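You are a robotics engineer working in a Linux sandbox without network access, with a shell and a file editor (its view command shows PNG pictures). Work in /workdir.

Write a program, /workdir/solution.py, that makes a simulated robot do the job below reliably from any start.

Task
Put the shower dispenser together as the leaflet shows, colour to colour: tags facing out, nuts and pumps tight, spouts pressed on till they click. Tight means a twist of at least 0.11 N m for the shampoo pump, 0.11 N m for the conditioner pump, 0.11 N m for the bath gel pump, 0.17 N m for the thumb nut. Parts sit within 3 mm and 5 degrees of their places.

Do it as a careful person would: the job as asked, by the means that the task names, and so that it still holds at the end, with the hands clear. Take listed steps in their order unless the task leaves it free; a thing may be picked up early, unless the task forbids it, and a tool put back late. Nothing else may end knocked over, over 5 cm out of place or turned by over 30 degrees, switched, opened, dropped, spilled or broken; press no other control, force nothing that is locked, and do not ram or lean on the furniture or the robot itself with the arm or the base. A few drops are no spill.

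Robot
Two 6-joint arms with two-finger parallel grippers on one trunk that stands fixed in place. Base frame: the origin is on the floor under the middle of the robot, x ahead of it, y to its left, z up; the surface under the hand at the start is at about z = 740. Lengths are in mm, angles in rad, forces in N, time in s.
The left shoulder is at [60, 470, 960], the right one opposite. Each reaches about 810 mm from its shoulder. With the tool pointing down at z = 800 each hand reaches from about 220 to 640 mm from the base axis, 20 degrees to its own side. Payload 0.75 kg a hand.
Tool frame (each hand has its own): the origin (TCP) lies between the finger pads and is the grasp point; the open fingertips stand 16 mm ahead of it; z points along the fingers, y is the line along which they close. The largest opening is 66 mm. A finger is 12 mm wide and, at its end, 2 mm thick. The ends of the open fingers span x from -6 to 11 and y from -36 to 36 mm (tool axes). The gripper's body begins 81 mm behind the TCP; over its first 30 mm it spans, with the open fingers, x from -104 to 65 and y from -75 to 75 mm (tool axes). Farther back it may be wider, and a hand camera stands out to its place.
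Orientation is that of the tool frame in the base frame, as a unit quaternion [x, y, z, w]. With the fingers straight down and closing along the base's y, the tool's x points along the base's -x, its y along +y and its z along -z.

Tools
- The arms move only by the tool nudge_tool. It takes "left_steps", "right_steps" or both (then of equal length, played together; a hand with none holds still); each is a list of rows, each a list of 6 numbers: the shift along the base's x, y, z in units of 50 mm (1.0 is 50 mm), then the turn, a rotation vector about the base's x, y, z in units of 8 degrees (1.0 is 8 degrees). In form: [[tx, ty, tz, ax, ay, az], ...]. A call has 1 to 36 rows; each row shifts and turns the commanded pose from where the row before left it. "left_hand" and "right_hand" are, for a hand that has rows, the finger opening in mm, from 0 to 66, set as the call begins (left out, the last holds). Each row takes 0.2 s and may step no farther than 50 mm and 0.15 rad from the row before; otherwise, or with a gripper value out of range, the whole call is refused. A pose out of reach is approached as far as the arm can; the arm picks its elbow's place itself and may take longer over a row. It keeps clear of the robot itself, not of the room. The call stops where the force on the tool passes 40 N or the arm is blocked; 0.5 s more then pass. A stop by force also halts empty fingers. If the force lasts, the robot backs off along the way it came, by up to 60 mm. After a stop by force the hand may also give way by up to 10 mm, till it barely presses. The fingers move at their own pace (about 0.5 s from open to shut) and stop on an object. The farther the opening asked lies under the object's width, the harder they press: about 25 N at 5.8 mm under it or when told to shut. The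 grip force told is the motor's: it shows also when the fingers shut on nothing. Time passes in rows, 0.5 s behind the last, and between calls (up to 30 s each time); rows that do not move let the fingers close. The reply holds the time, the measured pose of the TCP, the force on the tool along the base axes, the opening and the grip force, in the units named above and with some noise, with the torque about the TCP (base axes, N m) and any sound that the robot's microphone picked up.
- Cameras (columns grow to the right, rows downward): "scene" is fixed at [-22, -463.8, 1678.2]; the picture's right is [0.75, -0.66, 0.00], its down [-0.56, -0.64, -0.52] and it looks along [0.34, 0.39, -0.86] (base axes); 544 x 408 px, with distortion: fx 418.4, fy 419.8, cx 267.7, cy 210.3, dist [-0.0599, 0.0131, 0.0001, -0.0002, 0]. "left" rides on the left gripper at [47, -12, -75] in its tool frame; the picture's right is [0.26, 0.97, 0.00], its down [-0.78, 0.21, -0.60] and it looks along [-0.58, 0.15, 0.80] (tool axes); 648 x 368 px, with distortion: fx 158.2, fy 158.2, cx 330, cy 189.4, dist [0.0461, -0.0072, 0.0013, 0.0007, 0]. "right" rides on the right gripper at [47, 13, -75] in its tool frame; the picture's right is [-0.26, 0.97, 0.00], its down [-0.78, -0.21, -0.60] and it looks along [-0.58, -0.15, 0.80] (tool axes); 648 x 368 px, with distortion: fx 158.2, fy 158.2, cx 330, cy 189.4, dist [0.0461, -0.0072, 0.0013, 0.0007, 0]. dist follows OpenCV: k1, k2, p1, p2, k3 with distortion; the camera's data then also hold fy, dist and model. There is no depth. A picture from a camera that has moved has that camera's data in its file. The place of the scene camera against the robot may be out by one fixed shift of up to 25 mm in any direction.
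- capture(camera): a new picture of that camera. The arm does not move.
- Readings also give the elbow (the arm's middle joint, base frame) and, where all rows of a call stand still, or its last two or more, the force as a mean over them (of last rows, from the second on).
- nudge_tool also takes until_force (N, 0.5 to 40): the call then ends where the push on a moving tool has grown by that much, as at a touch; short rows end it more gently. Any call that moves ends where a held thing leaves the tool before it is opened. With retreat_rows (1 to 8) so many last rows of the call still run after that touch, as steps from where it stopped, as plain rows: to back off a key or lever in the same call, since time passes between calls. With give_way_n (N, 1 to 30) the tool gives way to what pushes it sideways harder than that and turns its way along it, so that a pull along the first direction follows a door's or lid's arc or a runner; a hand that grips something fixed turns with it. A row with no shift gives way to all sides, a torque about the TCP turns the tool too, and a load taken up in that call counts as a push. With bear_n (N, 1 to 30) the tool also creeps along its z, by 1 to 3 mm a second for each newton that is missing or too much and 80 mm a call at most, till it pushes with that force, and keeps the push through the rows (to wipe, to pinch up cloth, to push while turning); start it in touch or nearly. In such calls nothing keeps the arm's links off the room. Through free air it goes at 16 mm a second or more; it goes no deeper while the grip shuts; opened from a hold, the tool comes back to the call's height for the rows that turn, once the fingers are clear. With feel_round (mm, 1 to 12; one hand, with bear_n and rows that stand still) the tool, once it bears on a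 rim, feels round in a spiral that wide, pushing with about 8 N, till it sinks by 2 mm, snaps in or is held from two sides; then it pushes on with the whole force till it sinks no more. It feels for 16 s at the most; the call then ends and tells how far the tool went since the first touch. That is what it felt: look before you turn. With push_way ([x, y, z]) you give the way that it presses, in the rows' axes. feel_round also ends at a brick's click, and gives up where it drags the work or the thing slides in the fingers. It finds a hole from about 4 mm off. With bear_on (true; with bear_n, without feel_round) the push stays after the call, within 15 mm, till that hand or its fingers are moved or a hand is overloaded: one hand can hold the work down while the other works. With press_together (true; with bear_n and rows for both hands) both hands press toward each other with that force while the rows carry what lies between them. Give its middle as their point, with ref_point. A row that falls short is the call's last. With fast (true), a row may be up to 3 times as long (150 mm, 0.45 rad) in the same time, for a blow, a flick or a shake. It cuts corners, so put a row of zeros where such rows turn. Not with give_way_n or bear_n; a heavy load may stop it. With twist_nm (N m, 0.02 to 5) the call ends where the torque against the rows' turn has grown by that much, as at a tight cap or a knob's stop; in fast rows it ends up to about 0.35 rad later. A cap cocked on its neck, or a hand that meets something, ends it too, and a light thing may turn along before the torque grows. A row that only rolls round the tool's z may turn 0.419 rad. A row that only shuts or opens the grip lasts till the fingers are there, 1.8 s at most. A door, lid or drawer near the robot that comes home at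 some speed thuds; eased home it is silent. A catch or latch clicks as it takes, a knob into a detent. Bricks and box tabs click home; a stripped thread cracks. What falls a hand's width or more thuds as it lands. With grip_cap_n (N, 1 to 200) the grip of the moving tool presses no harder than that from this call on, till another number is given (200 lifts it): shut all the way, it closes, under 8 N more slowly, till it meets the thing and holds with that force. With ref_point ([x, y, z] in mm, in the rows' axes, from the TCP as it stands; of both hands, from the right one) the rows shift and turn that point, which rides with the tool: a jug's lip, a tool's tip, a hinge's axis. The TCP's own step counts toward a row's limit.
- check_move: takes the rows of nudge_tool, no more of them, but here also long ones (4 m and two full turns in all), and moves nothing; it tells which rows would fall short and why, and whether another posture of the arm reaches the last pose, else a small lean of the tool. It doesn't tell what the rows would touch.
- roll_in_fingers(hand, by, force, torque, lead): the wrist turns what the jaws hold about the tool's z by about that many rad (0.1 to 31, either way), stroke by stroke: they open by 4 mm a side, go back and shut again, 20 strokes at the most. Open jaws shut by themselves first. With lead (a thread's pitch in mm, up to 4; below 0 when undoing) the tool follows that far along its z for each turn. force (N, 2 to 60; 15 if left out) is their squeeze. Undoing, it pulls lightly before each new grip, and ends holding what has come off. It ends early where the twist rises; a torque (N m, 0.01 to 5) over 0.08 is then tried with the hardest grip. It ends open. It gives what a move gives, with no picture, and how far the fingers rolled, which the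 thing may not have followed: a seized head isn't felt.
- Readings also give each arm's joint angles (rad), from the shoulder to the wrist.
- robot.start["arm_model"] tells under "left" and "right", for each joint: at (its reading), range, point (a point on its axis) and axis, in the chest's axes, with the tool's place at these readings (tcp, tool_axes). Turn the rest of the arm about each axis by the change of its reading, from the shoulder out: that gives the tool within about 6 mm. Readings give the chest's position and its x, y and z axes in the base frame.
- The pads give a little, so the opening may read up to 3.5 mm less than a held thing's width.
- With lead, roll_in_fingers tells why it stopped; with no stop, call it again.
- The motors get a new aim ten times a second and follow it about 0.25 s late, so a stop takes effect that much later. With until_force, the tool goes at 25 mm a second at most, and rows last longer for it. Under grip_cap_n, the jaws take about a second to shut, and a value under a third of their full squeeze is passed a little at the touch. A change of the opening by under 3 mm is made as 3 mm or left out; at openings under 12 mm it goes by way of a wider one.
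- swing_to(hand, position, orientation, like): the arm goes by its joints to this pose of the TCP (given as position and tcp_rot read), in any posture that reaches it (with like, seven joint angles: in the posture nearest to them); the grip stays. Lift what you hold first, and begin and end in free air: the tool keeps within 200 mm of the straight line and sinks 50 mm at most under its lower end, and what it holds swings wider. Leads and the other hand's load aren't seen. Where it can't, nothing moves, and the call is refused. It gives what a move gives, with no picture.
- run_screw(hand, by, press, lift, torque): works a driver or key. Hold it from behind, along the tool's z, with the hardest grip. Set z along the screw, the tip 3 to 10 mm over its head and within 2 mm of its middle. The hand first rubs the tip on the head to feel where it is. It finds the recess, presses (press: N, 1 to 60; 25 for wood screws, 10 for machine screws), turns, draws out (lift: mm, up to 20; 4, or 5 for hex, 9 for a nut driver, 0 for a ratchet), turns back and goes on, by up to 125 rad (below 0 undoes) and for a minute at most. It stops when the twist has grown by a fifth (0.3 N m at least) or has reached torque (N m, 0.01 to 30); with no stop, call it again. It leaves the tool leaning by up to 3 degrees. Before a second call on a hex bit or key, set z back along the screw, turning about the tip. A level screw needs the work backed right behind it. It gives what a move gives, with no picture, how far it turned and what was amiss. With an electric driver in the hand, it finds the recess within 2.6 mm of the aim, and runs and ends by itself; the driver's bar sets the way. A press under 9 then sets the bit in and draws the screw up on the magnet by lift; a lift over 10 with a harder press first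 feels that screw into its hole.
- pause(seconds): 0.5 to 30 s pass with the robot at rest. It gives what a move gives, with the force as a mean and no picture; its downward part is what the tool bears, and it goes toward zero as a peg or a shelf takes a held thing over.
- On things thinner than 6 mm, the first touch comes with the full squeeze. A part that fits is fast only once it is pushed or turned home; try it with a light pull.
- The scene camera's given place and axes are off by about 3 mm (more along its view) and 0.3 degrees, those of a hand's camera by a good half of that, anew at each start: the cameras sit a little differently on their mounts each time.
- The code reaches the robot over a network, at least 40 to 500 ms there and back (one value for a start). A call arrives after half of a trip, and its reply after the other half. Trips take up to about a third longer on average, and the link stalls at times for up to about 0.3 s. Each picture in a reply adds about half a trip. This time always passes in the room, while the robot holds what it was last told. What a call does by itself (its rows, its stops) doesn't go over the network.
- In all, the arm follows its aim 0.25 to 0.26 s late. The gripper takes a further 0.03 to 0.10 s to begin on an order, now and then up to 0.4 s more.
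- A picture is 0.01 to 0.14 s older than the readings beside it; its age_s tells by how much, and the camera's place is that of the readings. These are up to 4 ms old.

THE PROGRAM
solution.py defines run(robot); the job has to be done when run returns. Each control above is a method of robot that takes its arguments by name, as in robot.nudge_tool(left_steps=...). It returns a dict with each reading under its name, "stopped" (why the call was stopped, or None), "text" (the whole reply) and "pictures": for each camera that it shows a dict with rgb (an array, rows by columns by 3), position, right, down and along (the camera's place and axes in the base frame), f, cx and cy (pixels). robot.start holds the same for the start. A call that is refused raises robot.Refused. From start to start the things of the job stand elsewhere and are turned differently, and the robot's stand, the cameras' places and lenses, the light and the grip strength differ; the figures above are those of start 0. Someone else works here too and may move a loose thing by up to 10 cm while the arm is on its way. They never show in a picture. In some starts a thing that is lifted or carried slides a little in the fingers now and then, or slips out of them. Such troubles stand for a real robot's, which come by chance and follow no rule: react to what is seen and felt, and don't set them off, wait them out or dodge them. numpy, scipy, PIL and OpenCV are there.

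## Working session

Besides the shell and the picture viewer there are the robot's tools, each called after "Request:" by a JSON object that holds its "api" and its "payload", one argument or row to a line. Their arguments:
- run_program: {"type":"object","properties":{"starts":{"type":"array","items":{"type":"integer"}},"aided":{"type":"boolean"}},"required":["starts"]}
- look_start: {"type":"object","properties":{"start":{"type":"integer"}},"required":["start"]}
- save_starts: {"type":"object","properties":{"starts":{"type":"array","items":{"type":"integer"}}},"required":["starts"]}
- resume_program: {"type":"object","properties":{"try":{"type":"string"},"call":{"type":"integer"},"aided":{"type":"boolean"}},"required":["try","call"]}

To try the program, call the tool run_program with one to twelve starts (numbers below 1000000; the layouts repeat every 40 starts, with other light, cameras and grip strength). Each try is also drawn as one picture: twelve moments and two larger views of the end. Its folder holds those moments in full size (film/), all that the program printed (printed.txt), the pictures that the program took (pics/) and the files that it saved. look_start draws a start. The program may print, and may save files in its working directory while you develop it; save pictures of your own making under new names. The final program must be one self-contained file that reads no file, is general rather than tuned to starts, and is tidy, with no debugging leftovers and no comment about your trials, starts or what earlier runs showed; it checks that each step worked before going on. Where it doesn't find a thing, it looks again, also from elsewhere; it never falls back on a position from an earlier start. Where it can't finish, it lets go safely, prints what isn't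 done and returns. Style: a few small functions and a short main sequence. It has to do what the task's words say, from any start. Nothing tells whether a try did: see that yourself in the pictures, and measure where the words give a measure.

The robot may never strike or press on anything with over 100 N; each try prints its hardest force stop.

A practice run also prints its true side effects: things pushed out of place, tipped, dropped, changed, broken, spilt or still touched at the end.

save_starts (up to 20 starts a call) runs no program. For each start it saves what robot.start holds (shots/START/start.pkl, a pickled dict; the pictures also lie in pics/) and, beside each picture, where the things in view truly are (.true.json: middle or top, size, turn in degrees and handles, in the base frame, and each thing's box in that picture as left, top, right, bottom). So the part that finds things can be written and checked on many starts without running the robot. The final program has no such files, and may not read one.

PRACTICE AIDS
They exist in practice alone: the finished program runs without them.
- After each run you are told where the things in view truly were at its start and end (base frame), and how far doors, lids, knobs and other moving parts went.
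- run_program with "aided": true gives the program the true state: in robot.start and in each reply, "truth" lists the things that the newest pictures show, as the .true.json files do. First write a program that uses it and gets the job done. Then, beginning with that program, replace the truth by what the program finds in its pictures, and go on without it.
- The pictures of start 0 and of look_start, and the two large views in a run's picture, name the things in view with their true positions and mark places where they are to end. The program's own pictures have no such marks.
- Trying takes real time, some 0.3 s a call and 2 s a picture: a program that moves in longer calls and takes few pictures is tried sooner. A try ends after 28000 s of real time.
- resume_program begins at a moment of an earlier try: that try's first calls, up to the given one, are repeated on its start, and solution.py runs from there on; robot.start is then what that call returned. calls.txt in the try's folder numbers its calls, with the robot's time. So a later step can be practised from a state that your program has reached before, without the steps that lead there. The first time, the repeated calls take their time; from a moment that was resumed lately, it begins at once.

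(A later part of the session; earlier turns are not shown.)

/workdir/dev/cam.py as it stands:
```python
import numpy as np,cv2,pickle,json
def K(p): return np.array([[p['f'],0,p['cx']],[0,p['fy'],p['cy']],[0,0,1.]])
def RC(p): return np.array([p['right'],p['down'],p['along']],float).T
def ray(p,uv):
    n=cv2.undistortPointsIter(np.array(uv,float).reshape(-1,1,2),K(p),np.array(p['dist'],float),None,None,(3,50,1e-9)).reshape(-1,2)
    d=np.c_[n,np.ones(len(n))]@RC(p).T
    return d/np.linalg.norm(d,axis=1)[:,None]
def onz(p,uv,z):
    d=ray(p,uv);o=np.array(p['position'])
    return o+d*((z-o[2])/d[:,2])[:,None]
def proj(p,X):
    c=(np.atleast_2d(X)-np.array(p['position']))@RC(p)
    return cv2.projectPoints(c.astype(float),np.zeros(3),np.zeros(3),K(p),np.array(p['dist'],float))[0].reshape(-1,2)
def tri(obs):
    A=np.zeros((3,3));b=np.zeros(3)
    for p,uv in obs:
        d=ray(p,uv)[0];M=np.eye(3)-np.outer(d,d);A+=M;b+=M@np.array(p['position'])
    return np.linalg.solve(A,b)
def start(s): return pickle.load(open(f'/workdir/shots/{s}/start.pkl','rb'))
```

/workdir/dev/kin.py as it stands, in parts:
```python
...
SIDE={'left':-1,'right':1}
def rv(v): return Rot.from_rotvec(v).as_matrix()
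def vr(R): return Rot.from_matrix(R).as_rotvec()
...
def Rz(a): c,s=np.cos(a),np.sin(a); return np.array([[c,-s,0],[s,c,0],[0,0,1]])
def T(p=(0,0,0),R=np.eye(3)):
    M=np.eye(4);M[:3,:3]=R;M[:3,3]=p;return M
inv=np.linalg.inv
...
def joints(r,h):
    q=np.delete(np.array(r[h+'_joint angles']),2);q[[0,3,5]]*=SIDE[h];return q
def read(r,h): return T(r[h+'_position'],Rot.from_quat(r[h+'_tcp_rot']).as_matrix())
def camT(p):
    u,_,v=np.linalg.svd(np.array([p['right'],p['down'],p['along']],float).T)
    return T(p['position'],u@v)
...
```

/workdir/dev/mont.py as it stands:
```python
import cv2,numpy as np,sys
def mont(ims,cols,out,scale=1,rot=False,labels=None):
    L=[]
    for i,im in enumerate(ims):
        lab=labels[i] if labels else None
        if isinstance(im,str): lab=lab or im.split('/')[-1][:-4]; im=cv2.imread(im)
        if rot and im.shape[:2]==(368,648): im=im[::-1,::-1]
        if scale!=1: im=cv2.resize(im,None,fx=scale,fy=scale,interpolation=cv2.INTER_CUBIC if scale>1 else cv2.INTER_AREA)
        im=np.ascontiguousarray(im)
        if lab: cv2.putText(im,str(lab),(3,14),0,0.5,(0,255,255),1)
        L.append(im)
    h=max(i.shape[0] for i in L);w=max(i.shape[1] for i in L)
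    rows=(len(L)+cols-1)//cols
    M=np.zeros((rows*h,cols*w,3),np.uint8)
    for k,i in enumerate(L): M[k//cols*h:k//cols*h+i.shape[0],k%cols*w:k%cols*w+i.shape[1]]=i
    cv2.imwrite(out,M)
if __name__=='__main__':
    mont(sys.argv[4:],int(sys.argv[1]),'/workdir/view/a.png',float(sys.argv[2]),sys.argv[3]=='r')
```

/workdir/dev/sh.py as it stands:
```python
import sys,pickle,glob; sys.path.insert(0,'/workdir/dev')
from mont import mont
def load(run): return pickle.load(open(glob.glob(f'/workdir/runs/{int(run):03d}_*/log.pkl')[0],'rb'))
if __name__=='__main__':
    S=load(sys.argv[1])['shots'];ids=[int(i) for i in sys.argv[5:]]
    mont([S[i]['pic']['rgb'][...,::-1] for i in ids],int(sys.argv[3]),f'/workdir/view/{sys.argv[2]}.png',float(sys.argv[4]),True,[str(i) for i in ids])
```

View /workdir/view/a.png

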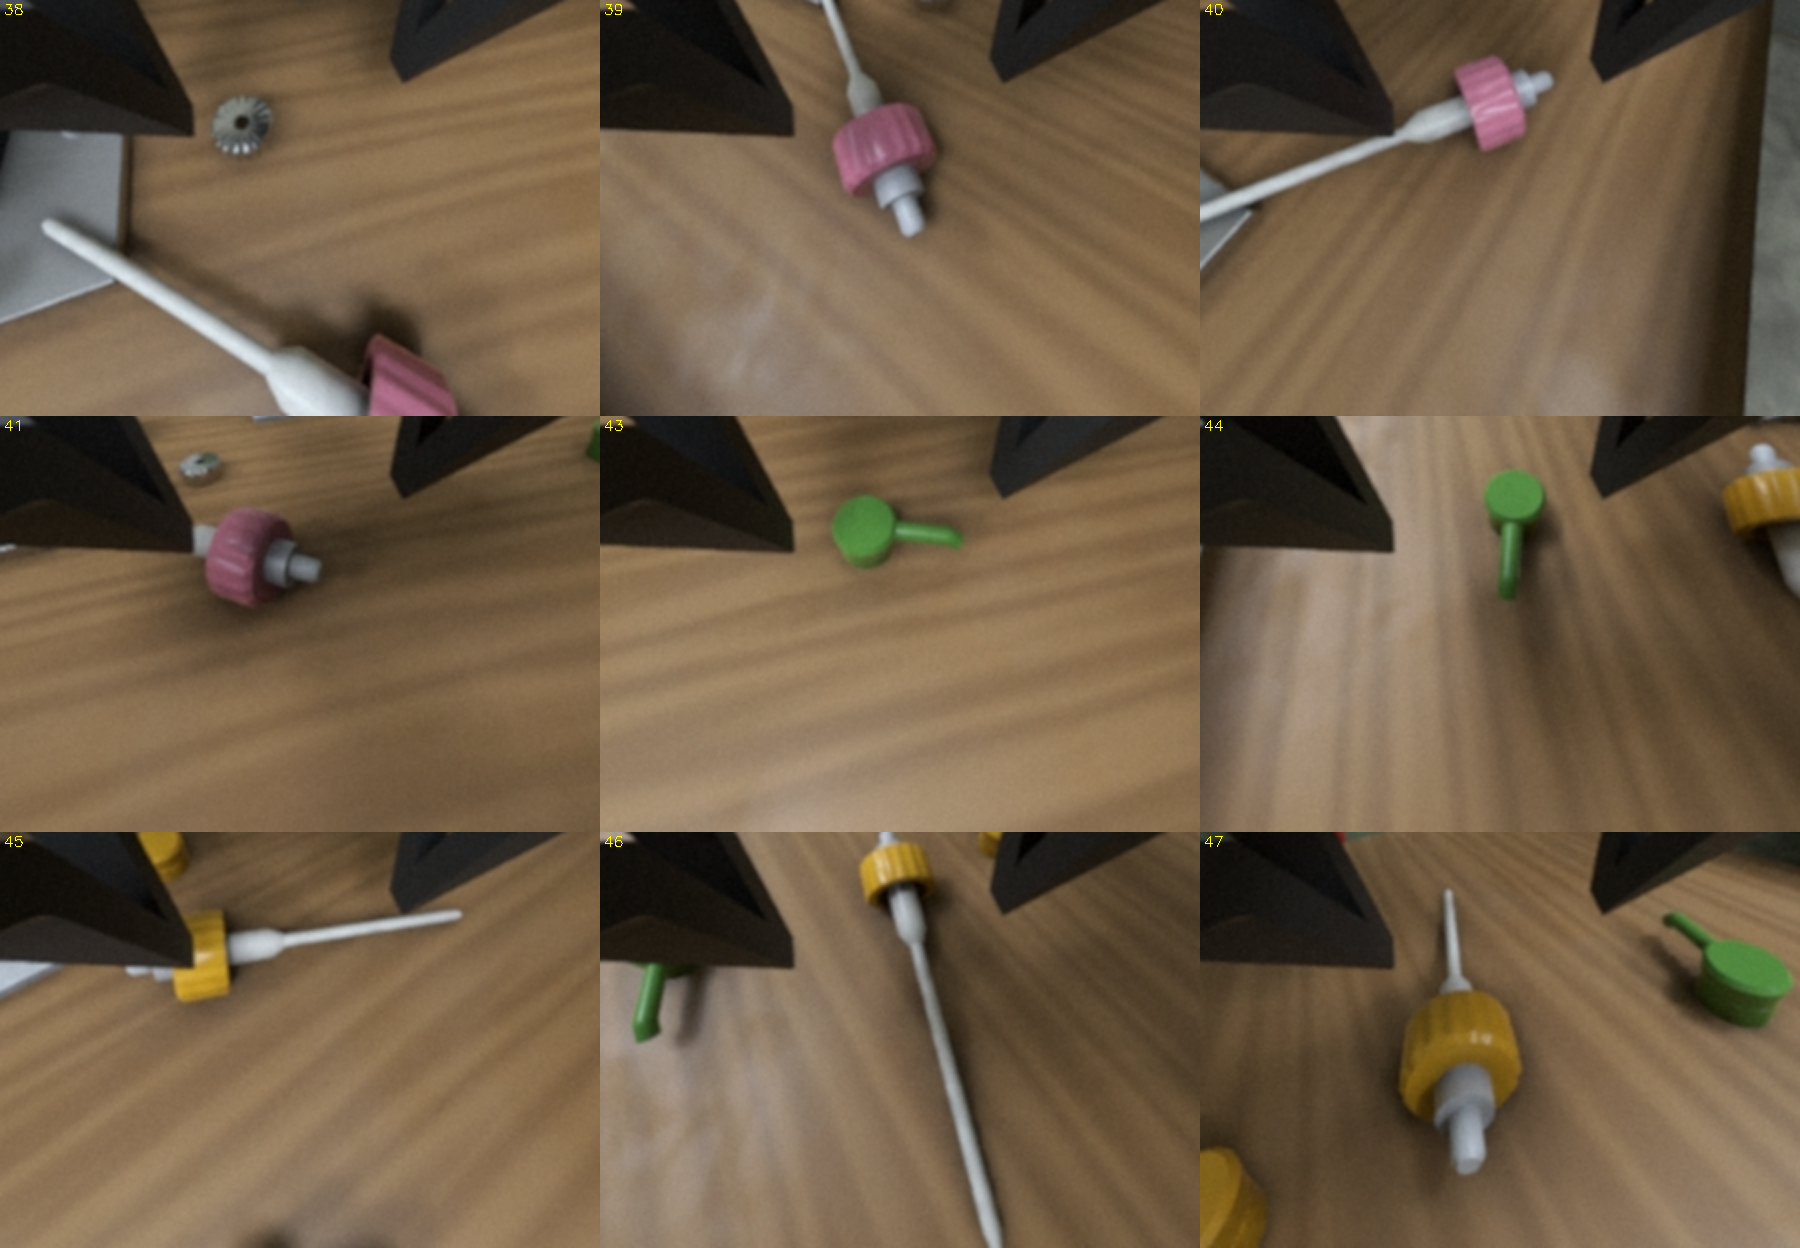

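View /workdir/view/b.png

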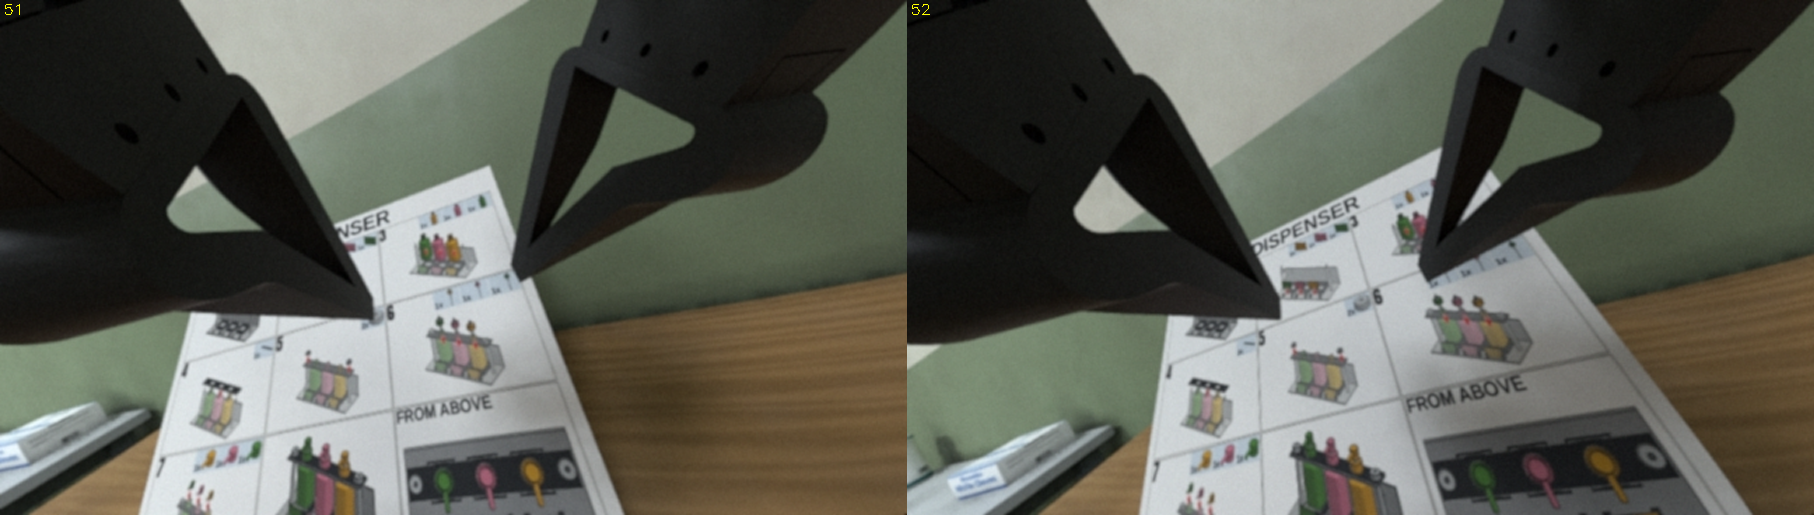

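```bash
cd /workdir; python3 - <<'E'
import sys; sys.path.insert(0,'/workdir/dev')
from cam import *; from mont import mont
ims=[]
for s in range(40):
    p=start(s)['pictures']['scene'];im=p['rgb'][...,::-1]
    # rectify onto a plane leaning like the leaflet
    hsv=cv2.cvtColor(im,cv2.COLOR_BGR2HSV)
    m=((hsv[...,1]<60)&(hsv[...,2]>np.percentile(hsv[...,2],90)*0.95)).astype(np.uint8)
    m=cv2.morphologyEx(m,cv2.MORPH_CLOSE,np.ones((3,3)))
    n,l,st,c=cv2.connectedComponentsWithStats(m);k=1+np.argmax(st[1:,4]);x,y,w,h=st[k,:4]
    ims.append(cv2.resize(im[y:y+h,x:x+w],(200,170),interpolation=cv2.INTER_CUBIC))
mont(ims,8,'/workdir/view/a.png',1,False,[str(i) for i in range(40)])
E
```

```text
(no output)
```

View /workdir/view/a.png

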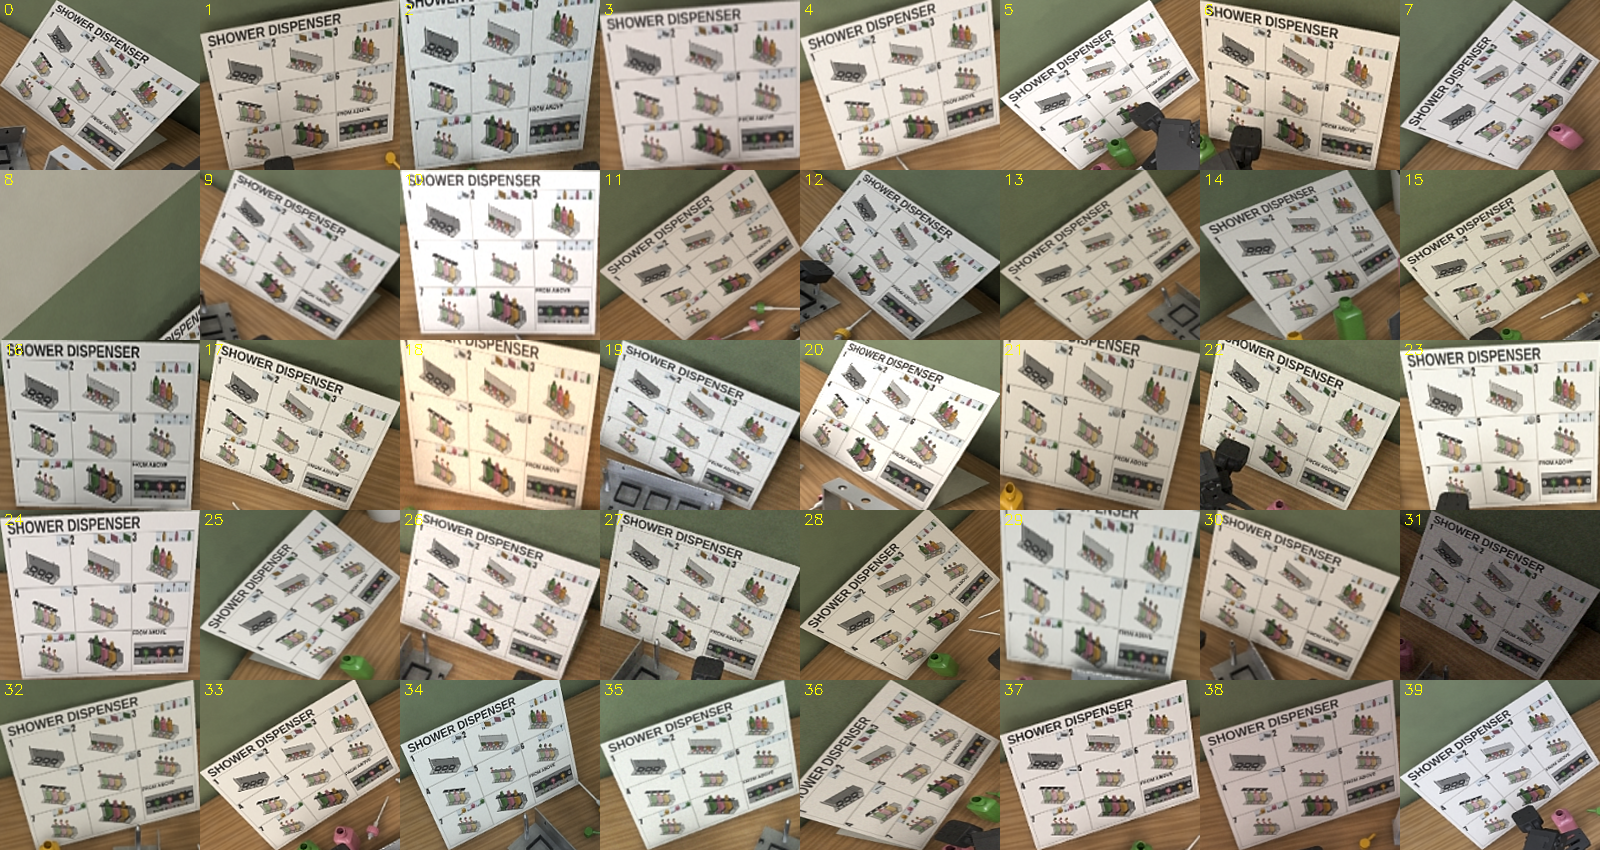

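```bash
cd /workdir; python3 - <<'E'
import sys; sys.path.insert(0,'/workdir/dev')
from sh import *; from cam import *; from kin import *
from scipy.optimize import least_squares
S=load(5)['shots']
def raw(x,y,ox=0,oy=0): return (647-((x-ox+.5)/1.4-.5),367-((y-oy+.5)/1.4-.5))
H=T([392,-30,740],Rz(np.radians(-88)))
ims=[]
for i in (2,7,30,32):
    p=S[i]['pic']
    xs,ys=np.meshgrid(np.arange(-170,170,.4),np.arange(80,-80,-.4))
    X=np.c_[xs.ravel(),ys.ravel(),np.full(xs.size,4),np.ones(xs.size)]@H.T
    uv=proj(p,X[:,:3]).astype(np.float32).reshape(*xs.shape,2)
    im=cv2.remap(p['rgb'][...,::-1],uv[...,0],uv[...,1],cv2.INTER_CUBIC)
    im=(255*(im/255.)**.6).astype(np.uint8)
    cv2.rectangle(im,(int(25/.4),int(25/.4)),(int(315/.4),int(135/.4)),(0,0,255))
    ims.append(im)
mont(ims,2,'/workdir/view/a.png')
E
```

```text
(no output)
```

View /workdir/view/a.png

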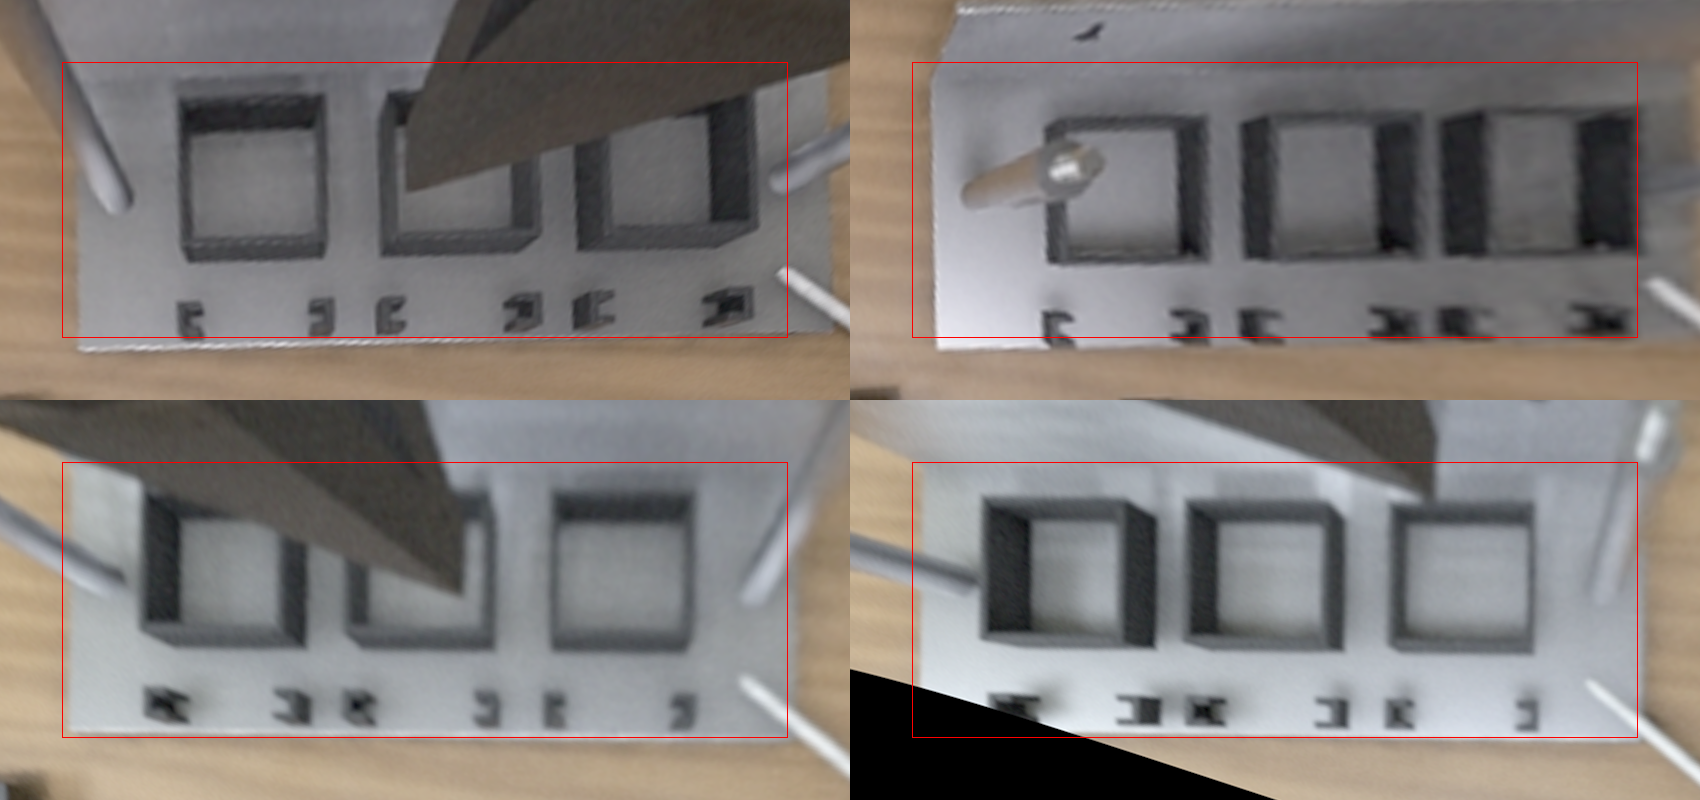

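```bash
cd /workdir; cat > dev/vis.py <<'E'
import numpy as np,cv2
from scipy.spatial import ConvexHull
from kin import *
def unit(v): return v/np.linalg.norm(v,axis=-1,keepdims=True)
def act(M,P): return np.asarray(P)@M[:3,:3].T+M[:3,3]
def twist(x): return T(x[:3],rv(x[3:]))
def box(x0,x1,y0,y1,z0,z1): return np.array([(x,y,z) for x in(x0,x1) for y in(y0,y1) for z in(z0,z1)],float)
def lathe(prof,at=(0,0),n=24):
    a=np.arange(n)*2*np.pi/n
    return np.vstack([np.c_[at[0]+r*np.cos(a),at[1]+r*np.sin(a),np.full(n,z)] for r,z in prof])
class Model:
    def __init__(s,pieces,step=2.0):
        s.V=np.vstack([p for _,p in pieces]);s.mats=[m for m,_ in pieces];planes=[];s.first=[];rows=[];o=0
        for k,(m,p) in enumerate(pieces):
            h=ConvexHull(p);s.first.append(sum(map(len,planes)));planes.append(np.unique(h.equations.round(4)+0.,axis=0))
            for f,nb in enumerate(h.neighbors):
                for j,g in enumerate(nb):
                    if g>f and h.equations[f,:3]@h.equations[g,:3]<.9995:
                        a,b=np.delete(h.simplices[f],j);n=max(1,round(np.linalg.norm(p[a]-p[b])/step))
                        rows+=[(a+o,b+o,(i+.5)/n,k,*h.equations[f],*h.equations[g]) for i in range(n)]
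            o+=len(p)
        r=np.array(rows);s.a,s.b,s.t,s.k=r[:,0].astype(int),r[:,1].astype(int),r[:,2:3],r[:,3].astype(int);s.f1,s.f2=r[:,4:8],r[:,8:12]
        s.planes=np.vstack(planes);s.P=s.points(s.V);s.tan=unit(s.V[s.b]-s.V[s.a]);s.mat=np.array(s.mats+['none'])
    def points(s,V): return V[s.a]*(1-s.t)+V[s.b]*s.t
    def cast(s,eye,D):
        den=D@s.planes[:,:3].T;den[den==0]=1e-12;t=-(s.planes[:,:3]@eye+s.planes[:,3])/den
        tin=np.maximum.reduceat(np.where(den<0,t,0),s.first,1);tout=np.minimum.reduceat(np.where(den>0,t,np.inf),s.first,1)
        tin[tin>tout]=np.inf;k=tin.argmin(1);d=tin.min(1)
        return d,np.where(np.isfinite(d),k,-1)
    def outline(s,eye,gap=0.004):
        e=np.r_[eye,1];i=np.flatnonzero((s.f1@e)*(s.f2@e)<0);V=s.P[i]-eye;L=np.linalg.norm(V,axis=1);V=V/L[:,None]
        out=unit(np.cross(s.tan[i],V));out*=np.sign(np.sum(out*(s.f1[i,:3]+s.f2[i,:3]),1))[:,None]
        d0,k0=s.cast(eye,V-out*3e-4);d1,k1=s.cast(eye,V+out*3e-4);d2,k2=s.cast(eye,V+out*gap*3)
        own=s.mat[s.k[i]]
        ok=(s.mat[k0]==own)&((k0==s.k[i])|(d0>L-1))&(s.mat[k1]!=own)&(s.mat[k2]==s.mat[k1])&(d1>L-1.5)
        return i[ok],out[ok],own[ok],s.mat[k1][ok]
class Shot:
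    def __init__(s,pic,mask=None):
        s.rgb=pic['rgb'].astype(np.float32);s.f=np.array([pic['f'],pic['fy']]);s.c=np.array([pic['cx'],pic['cy']]);s.d=pic['dist'];s.read=camT(pic)
        s.free=np.ones(s.rgb.shape[:2],np.float32) if mask is None else mask.astype(np.float32)
        s.soft=cv2.GaussianBlur(s.rgb,(0,0),0.6)
    def px(s,C):
        z=np.maximum(C[...,2],1e-3);x,y=C[...,0]/z,C[...,1]/z;r=np.minimum(x*x+y*y,6.5);k1,k2,p1,p2=s.d[:4];g=1+k1*r+k2*r*r
        return np.clip(np.stack([x*g+2*p1*x*y+p2*(r+2*x*x),y*g+p1*(r+2*y*y)+2*p2*x*y],-1)*s.f+s.c,-9e3,9e3)
    def at(s,img,uv): return cv2.remap(img,uv.astype(np.float32),None,cv2.INTER_LINEAR)
def feat(c,m,other='none'):
    r,g,b=c[...,0],c[...,1],c[...,2];S=r+g+b+15;Sm=S.mean(-1,keepdims=True)
    if m in('black','hole'): return -S/Sm
    if m=='white': return b/Sm*3
    if m in('steel','plate'): return (b-r)/S*3
    if m=='green': return (g-r)/S*2
    if m=='pink': return (r+b-2*g)/S*2
    if m=='yellow': return (r+g-2*b)/S
def edges(shot,model,M,reach,use=None):
    """M: model in camera frame"""
    i,out,own,other=model.outline(inv(M)[:3,3])
    C=act(M,model.P[i]);uv=shot.px(C);t=unit(shot.px(C+model.tan[i]@M[:3,:3].T*.1)-uv+1e-12);n=np.c_[t[:,1],-t[:,0]]
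    n*=np.sign(np.sum(n*(shot.px(C+out@M[:3,:3].T*.1)-uv),1))[:,None]
    ok=(C[:,2]>15)&(shot.at(shot.free,uv[None])[0]>.99)
    if use is not None: ok&=np.isin(own,use)
    i,uv,n,own,other=i[ok],uv[ok],n[ok],own[ok],other[ok]
    _,u=np.unique(np.c_[(uv/1.5).round(),np.sign(n.round())],axis=0,return_index=True);i,uv,n,own,other=i[u],uv[u],n[u],own[u],other[u]
    if not len(i): return i,uv,n,np.zeros(0),np.zeros(0)
    ss=np.arange(-reach-1.5,reach+1.6,.5);pts=uv[:,None]+n[:,None]*ss[:,None]
    tt=np.c_[-n[:,1],n[:,0]][:,None]
    c=(shot.at(shot.soft,pts)+shot.at(shot.soft,pts+tt*.8)+shot.at(shot.soft,pts-tt*.8))/3
    F=np.zeros(c.shape[:2])
    for m in set(own): F[own==m]=feat(c[own==m],m)
    drop=F[:,:-4]-F[:,4:];G=np.linalg.norm(c[:,1:-3]-c[:,3:-1],axis=2);s2=ss[2:-2]
    peak=(G[:,1:-1]>=G[:,:-2])&(G[:,1:-1]>G[:,2:])&(shot.at(shot.free,pts[:,3:-3])>.99)
    sc=np.where(peak,np.minimum(drop[:,1:-1],.6),0)*np.exp(-.5*(s2[1:-1]/reach)**2);j=sc.argmax(1);r=np.arange(len(j))
    a,b,d=G[r,j],G[r,j+1],G[r,j+2];off=s2[j+1]+.25*(a-d)/np.minimum(a-2*b+d,-1e-6)
    w=np.clip((sc[r,j]-.04)/.12,0,1)
    return i,uv+n*np.where(w>0,off,0)[:,None],n,w,np.where(w>0,off,9)
def fit(shot,model,M,reaches=(10,8,6,4,3,2,2),sig=(10,10,10,.06,.06,.06),use=None):
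    x=np.zeros(6);W=np.diag(1/np.array(sig)**2)
    for reach in reaches:
        i,tg,n,w,off=edges(shot,model,M@twist(x),reach,use)
        if len(i)<10: return M,0,0,9
        res=lambda x:np.sum((shot.px(act(M@twist(x),model.P[i]))-tg)*n,1)
        for it in range(4):
            r=res(x);J=np.array([(res(x+e*1e-4)-r)/1e-4 for e in np.eye(6)]).T
            ww=w/(1+(r/(reach*(.5 if it<2 else .25)))**2)
            x=x-np.linalg.solve(J.T@(J*ww[:,None])/reach**2+W,J.T@(ww*r)/reach**2+W@x)
    r=res(x);good=(w>0)&(abs(r)<1)
    return M@twist(x),good.mean(),len(i),np.sqrt(np.mean(r[good]**2))
def draw(shot,items,scale=2,gamma=.7):
    im=cv2.resize((255*(shot.rgb[...,::-1]/255)**gamma).astype(np.uint8),None,fx=scale,fy=scale,interpolation=cv2.INTER_CUBIC)
    for model,M in items:
        i,*_=model.outline(inv(M)[:3,3],0.0002);C=act(M,model.P[i])
        for u,v in (shot.px(C[C[:,2]>10])+.5)*scale:
            if 0<=u<im.shape[1] and 0<=v<im.shape[0]: im[int(v),int(u)]=(0,0,255)
    return im
def finger_mask(rgbs):
    g=np.array([cv2.GaussianBlur(r,(0,0),1).astype(float) for r in rgbs]);sat=np.percentile(g[...,0]-g[...,2],75,axis=0);br=np.percentile(g.mean(3),60,axis=0)
    m=((sat>14)&(br>45)).astype(np.uint8);m[:2]=m[-2:]=0;m[:,:2]=m[:,-2:]=0
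    return cv2.erode(m,np.ones((7,7)))
def refine_geometry(build,par,views,free,use=None,step=2.0,reaches=(4,3,2,2,2),sig=None):
    """views: list of [shot,M]"""
    par=dict(par);nv=len(views);nf=len(free);M0=[v[1].copy() for v in views]
    for reach in reaches:
        m=Model(build(**par),step);dP=[]
        for k in free:
            dP.append((m.points(np.vstack([p for _,p in build(**{**par,k:par[k]+.01})]))-m.P))
        A=np.eye(nf+6*nv)*1e-2;b=np.zeros(nf+6*nv);rs=[]
        for v,(shot,M) in enumerate(views):
            i,tg,n,w,off=edges(shot,m,M,reach,use)
            res=lambda M,P:np.sum((shot.px(act(M,P))-tg)*n,1)
            r=res(M,m.P[i]);J=np.array([(res(M,m.P[i]+d[i])-r)/.01 for d in dP]+[(res(M@twist(e*1e-4),m.P[i])-r)/1e-4 for e in np.eye(6)]).T
            ww=w/(1+(r/(reach*.3))**2);ix=np.r_[np.arange(nf),nf+6*v+np.arange(6)].astype(int)
            A[np.ix_(ix,ix)]+=J.T@(J*ww[:,None]);b[ix]+=J.T@(ww*r);rs+=list(r[w>0])
            if sig is not None:
                D=inv(M0[v])@M;W=1/np.array(sig)**2;A[ix[nf:],ix[nf:]]+=W;b[ix[nf:]]+=W*np.r_[D[:3,3],vr(D[:3,:3])]
        x=-np.linalg.solve(A,b)
        for j,k in enumerate(free): par[k]+=x[j]
        for v in range(nv): views[v][1]=views[v][1]@twist(x[nf+6*v:nf+6*v+6])
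    sd=np.sqrt(np.diag(np.linalg.inv(A)))[:nf]*.4
    print('median |r|',np.median(np.abs(rs)).round(3),len(rs),' '.join(f'{k}={par[k]:.2f}({e:.2f})' for k,e in zip(free,sd)))
    return par
E
cat > dev/g_holder.py <<'E'
import sys; sys.path.insert(0,'/workdir/dev')
from sh import *; from vis import *
np.set_printoptions(precision=2,suppress=True,linewidth=150)
S=load(5)['shots']
mask={h:finger_mask([s['pic']['rgb'] for s in S if s['cam']==h]) for h in SIDE}
def holder(bt,yf,yb,wt,wh,pitch,py,pi,po,ph,cy,ci,co,cx0,cx1,cx2,ch,sx,sy,pr,pz,sr,sz):
    P=[('steel',box(-145,145,yf,yb,0,bt)),('steel',box(-145,145,yb-wt,yb,0,wh))]
    for x in(-pitch,0,pitch):
        for s in(-1,1):
            P+=[('black',box(x-po,x+po,py+s*pi,py+s*po,bt,ph)),('black',box(x+s*pi,x+s*po,py-po,py+po,bt,ph)),('black',box(x+s*cx1,x+s*cx2,cy-co,cy+co,bt,ch))]
            P+=[('black',box(x+s*cx0,x+s*cx2,cy+t*ci,cy+t*co,bt,ch)) for t in(-1,1)]
    for s in(-1,1): P+=[('post',lathe([(pr,bt),(pr,pz)],(s*sx,sy),16)),('post',lathe([(sr,pz),(sr,sz)],(s*sx,sy),12))]
    return P
par=dict(bt=4,yf=-55,yb=55,wt=3,wh=100,pitch=76,py=4,pi=24.5,po=28,ph=18,cy=-44,ci=3.5,co=6.5,cx0=21,cx1=26,cx2=29,ch=16,sx=130,sy=4,pr=6,pz=118,sr=3,sz=138)
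H=T([392,-30,740],Rz(np.radians(-88)))
use=['steel','black']
if __name__=='__main__':
    m=Model(holder(**par));views=[];ids=[]
    for i in [1,2,3,4,5,6,7,8,9,10,11,29,30,31,32,33,34,35,36,37]:
        sh=Shot(S[i]['pic'],mask[S[i]['cam']]);t=time.time();M,q,n,rms=fit(sh,m,inv(sh.read)@H,use=use);print(i,round(q,2),n,round(rms,2),round(time.time()-t,2))
        if q>.4: views.append([sh,M]);ids.append(i)
    par=refine_geometry(holder,par,views,'bt yf wh pitch py pi po ph cy ci co cx0 cx1 cx2 ch'.split(),use,reaches=(8,6,4,3,2,2,2))
    m=Model(holder(**par),1)
    pickle.dump((par,ids,[v[1] for v in views]),open('/workdir/dev/holder.pkl','wb'))
    mont([draw(views[ids.index(i)][0],[(m,views[ids.index(i)][1])],2)[:560,240:1100][::-1,::-1] for i in(3,8,31,34)],2,'/workdir/view/a.png')
E
python3 dev/g_holder.py
```

```text
1 0.66 871 0.43 0.77
2 0.57 944 0.42 0.25
3 0.61 1007 0.51 0.27
4 0.53 965 0.43 0.25
5 0.56 1150 0.47 0.25
6 0.55 1127 0.45 0.27
7 0.69 881 0.5 0.35
8 0.48 864 0.58 0.3
9 0.68 1127 0.49 0.25
10 0.7 448 0.51 0.23
11 0.34 946 0.47 0.3
29 0.67 1007 0.4 0.2
30 0.63 976 0.45 0.26
31 0.57 987 0.51 0.54
32 0.55 1112 0.5 0.37
33 0.62 891 0.51 0.26
34 0.66 714 0.46 0.25
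35 0.76 1098 0.49 0.29
36 0.59 599 0.43 0.28
37 0.53 855 0.49 0.25
median |r| 0.208 15428 bt=1.22(0.06) yf=-53.37(0.04) wh=83.41(0.14) pitch=75.49(0.01) py=6.82(0.04) pi=24.06(0.01) po=26.74(0.01) ph=20.20(0.06) cy=-44.61(0.04) ci=3.10(0.02) co=5.83(0.01) cx0=20.46(0.02) cx1=25.90(0.05) cx2=28.92(0.02) ch=14.63(0.06)
```

View /workdir/view/a.png

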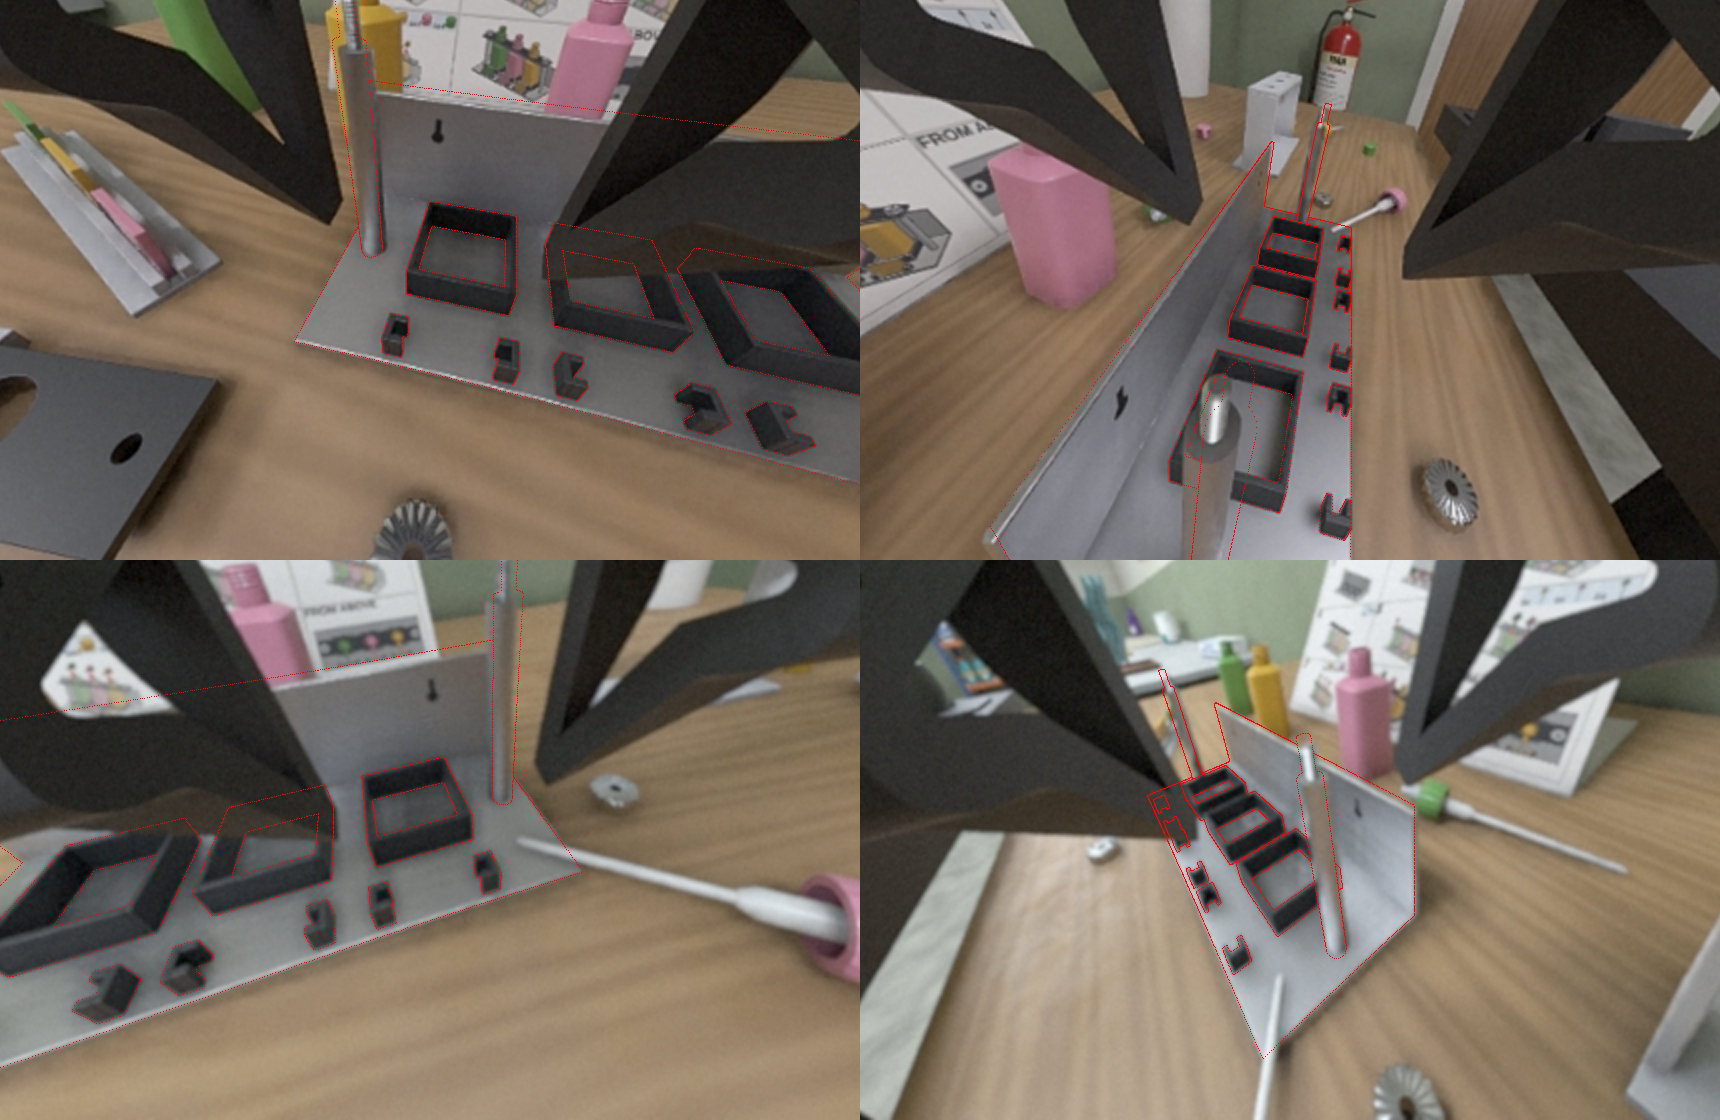

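```bash
cd /workdir; python3 - <<'E'
import re
s=open('/workdir/dev/vis.py').read()
s=s.replace("""    if m=='white':""","""    if m=='post': return np.cumsum(np.linalg.norm(np.gradient(c,axis=1),axis=2),1)/-Sm
    if m=='white':""")
open('/workdir/dev/vis.py','w').write(s)
E
cat > dev/g_holder2.py <<'E'
from g_holder import *
def holder(bt,yf,yb,hx,wh,pitch,py,pi,po,ph,cy,ci,co,cx0,cx1,cx2,ch,sx,sy,pr,pz,sr,sz):
    P=[('steel',box(-hx,hx,yf,yb,bt-.3,bt)),('steel',box(-hx,hx,yb-2.5,yb,bt,wh))]
    for x in(-pitch,0,pitch):
        for s in(-1,1):
            P+=[('black',box(x-po,x+po,py+s*pi,py+s*po,bt,ph)),('black',box(x+s*pi,x+s*po,py-po,py+po,bt,ph)),('black',box(x+s*cx1,x+s*cx2,cy-co,cy+co,bt,ch))]
            P+=[('black',box(x+s*cx0,x+s*cx2,cy+t*ci,cy+t*co,bt,ch)) for t in(-1,1)]
    for s in(-1,1): P+=[('post',lathe([(pr,bt),(pr,pz)],(s*sx,sy),16)),('post',lathe([(sr,pz),(sr,sz)],(s*sx,sy),12))]
    return P
par,ids,Ms=pickle.load(open('/workdir/dev/holder.pkl','rb'))
par.pop('wt');par.update(hx=145,sy=6.8,sx=128,pz=116,sz=135,wh=81)
views=[[Shot(S[i]['pic'],mask[S[i]['cam']]),M] for i,M in zip(ids,Ms)]
par=refine_geometry(holder,par,views,'yb yf wh pitch pi po ph cy ci co cx0 cx1 cx2 ch sx sy pr pz sr sz'.split(),None,reaches=(8,6,4,3,2,2,1.5,1.5),step=1.5)
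m=Model(holder(**par),1)
pickle.dump((par,ids,[v[1] for v in views]),open('/workdir/dev/holder2.pkl','wb'))
mont([draw(views[ids.index(i)][0],[(m,views[ids.index(i)][1])],2)[100:660,440:900][::-1,::-1] for i in(3,8,31,34)],4,'/workdir/view/a.png')
for i,(sh,M) in zip(ids,views):
    h=S[i]['cam'];A=read(S[i]['r'],h);mount=inv(A)@sh.read
    true=H@T([0,0,2])@inv(M)@inv(mount)
    print(i,h,'q',joints(S[i]['r'],h),'dp',true[:3,3]-A[:3,3],'dr',np.degrees(vr(true[:3,:3]@A[:3,:3].T)),'tool',np.degrees(vr(A[:3,:3].T@true[:3,:3])))
E
cd dev; python3 g_holder2.py
```

```text
median |r| 0.199 20929 yb=55.46(0.03) yf=-53.49(0.02) wh=79.33(0.06) pitch=75.42(0.01) pi=24.11(0.01) po=26.66(0.01) ph=20.51(0.03) cy=-44.48(0.02) ci=3.11(0.02) co=5.80(0.01) cx0=20.45(0.02) cx1=26.04(0.05) cx2=28.89(0.02) ch=14.79(0.04) sx=128.57(0.03) sy=6.61(0.02) pr=6.42(0.01) pz=115.28(0.08) sr=1.17(0.05) sz=132.43(0.10)
1 left q [-0.99  0.51  1.08 -0.    1.58 -0.99] dp [ 4.71  4.16 -5.77] dr [ 1.43 -0.51 -0.99] tool [-1.44 -0.53  0.96]
2 left q [-0.99  0.56  1.25 -0.    1.31 -0.99] dp [ 4.64  3.88 -6.28] dr [ 1.45 -0.52 -1.24] tool [-1.44 -0.5   1.26]
3 left q [-1.07  0.57  1.51  0.28  0.94 -1.23] dp [ 5.41  3.   -6.03] dr [ 1.58 -0.67 -1.24] tool [-1.2  -0.65  1.62]
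4 left q [-1.16  0.65  1.42  0.39  0.74 -1.41] dp [ 5.49  1.69 -6.44] dr [ 1.61 -1.01 -1.08] tool [-1.05 -0.69  1.79]
5 left q [-1.25  0.58  1.47  0.77  0.8  -1.7 ] dp [ 5.99  1.1  -4.51] dr [ 1.57 -1.3  -0.7 ] tool [-0.77 -0.99  1.74]
6 left q [-0.86  0.57  1.24 -0.    1.35 -0.85] dp [ 4.91  4.14 -5.98] dr [ 1.49 -0.1  -1.2 ] tool [-1.5  -0.11  1.18]
7 left q [-0.85  0.57  1.19 -0.02  1.41  0.72] dp [ 3.41  4.16 -7.22] dr [ 1.2  -0.39 -1.02] tool [-0.41  1.24  0.98]
8 left q [-0.75  0.46  1.52 -0.51  0.92  1.09] dp [ 0.66  2.37 -8.6 ] dr [ 0.92 -0.63 -1.47] tool [0.14 1.01 1.54]
9 left q [-0.89  0.74  0.88  0.    1.56  2.24] dp [ 3.46  4.07 -5.71] dr [ 1.44 -0.41 -0.93] tool [1.45 0.46 0.88]
10 left q [-0.85  0.62  1.16  0.02  1.41 -2.42] dp [ 3.81  5.59 -6.91] dr [ 1.09 -0.32 -1.07] tool [ 0.36 -1.11  1.04]
29 right q [ 0.84  0.25  1.45 -0.01  1.46  0.83] dp [ 3.12 -0.68 -3.37] dr [0.84 0.11 1.01] tool [-0.84  0.1  -1.01]
30 right q [ 0.91  0.41  1.52 -0.01  1.2   0.92] dp [ 2.6  -0.75 -3.2 ] dr [0.81 0.07 0.92] tool [-0.82  0.06 -0.91]
31 right q [ 1.05  0.43  1.81 -0.46  0.77  1.36] dp [ 1.9  -1.38 -3.31] dr [0.42 0.38 1.02] tool [-0.75  0.37 -0.8 ]
32 right q [ 0.78  0.42  1.49 -0.01  1.25  0.78] dp [ 3.06 -0.41 -2.68] dr [0.71 0.18 0.86] tool [-0.7   0.15 -0.88]
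33 right q [ 0.76  0.42  1.48  0.01  1.26 -0.81] dp [ 2.08 -1.48 -2.45] dr [0.75 0.2  0.92] tool [-0.2  -0.72 -0.94]
34 right q [ 0.57  0.15  2.06  0.58  0.61 -1.08] dp [ 3.43 -2.46 -2.72] dr [ 0.14 -0.04  0.48] tool [-0.24 -0.13 -0.42]
35 right q [ 0.81  0.54  1.25  0.01  1.38 -2.33] dp [ 1.45 -2.09 -2.2 ] dr [ 0.61 -0.09  0.67] tool [ 0.59  0.1  -0.68]
36 right q [ 0.83  0.54  1.29 -0.02  1.36  2.23] dp [ 3.18 -0.01 -2.73] dr [ 0.35 -0.1   1.08] tool [-0.21  0.29 -1.08]
37 right q [ 0.62  0.18  1.84 -0.01  1.14  0.63] dp [ 3.26 -0.57 -2.2 ] dr [0.52 0.24 0.85] tool [-0.5   0.23 -0.86]
```

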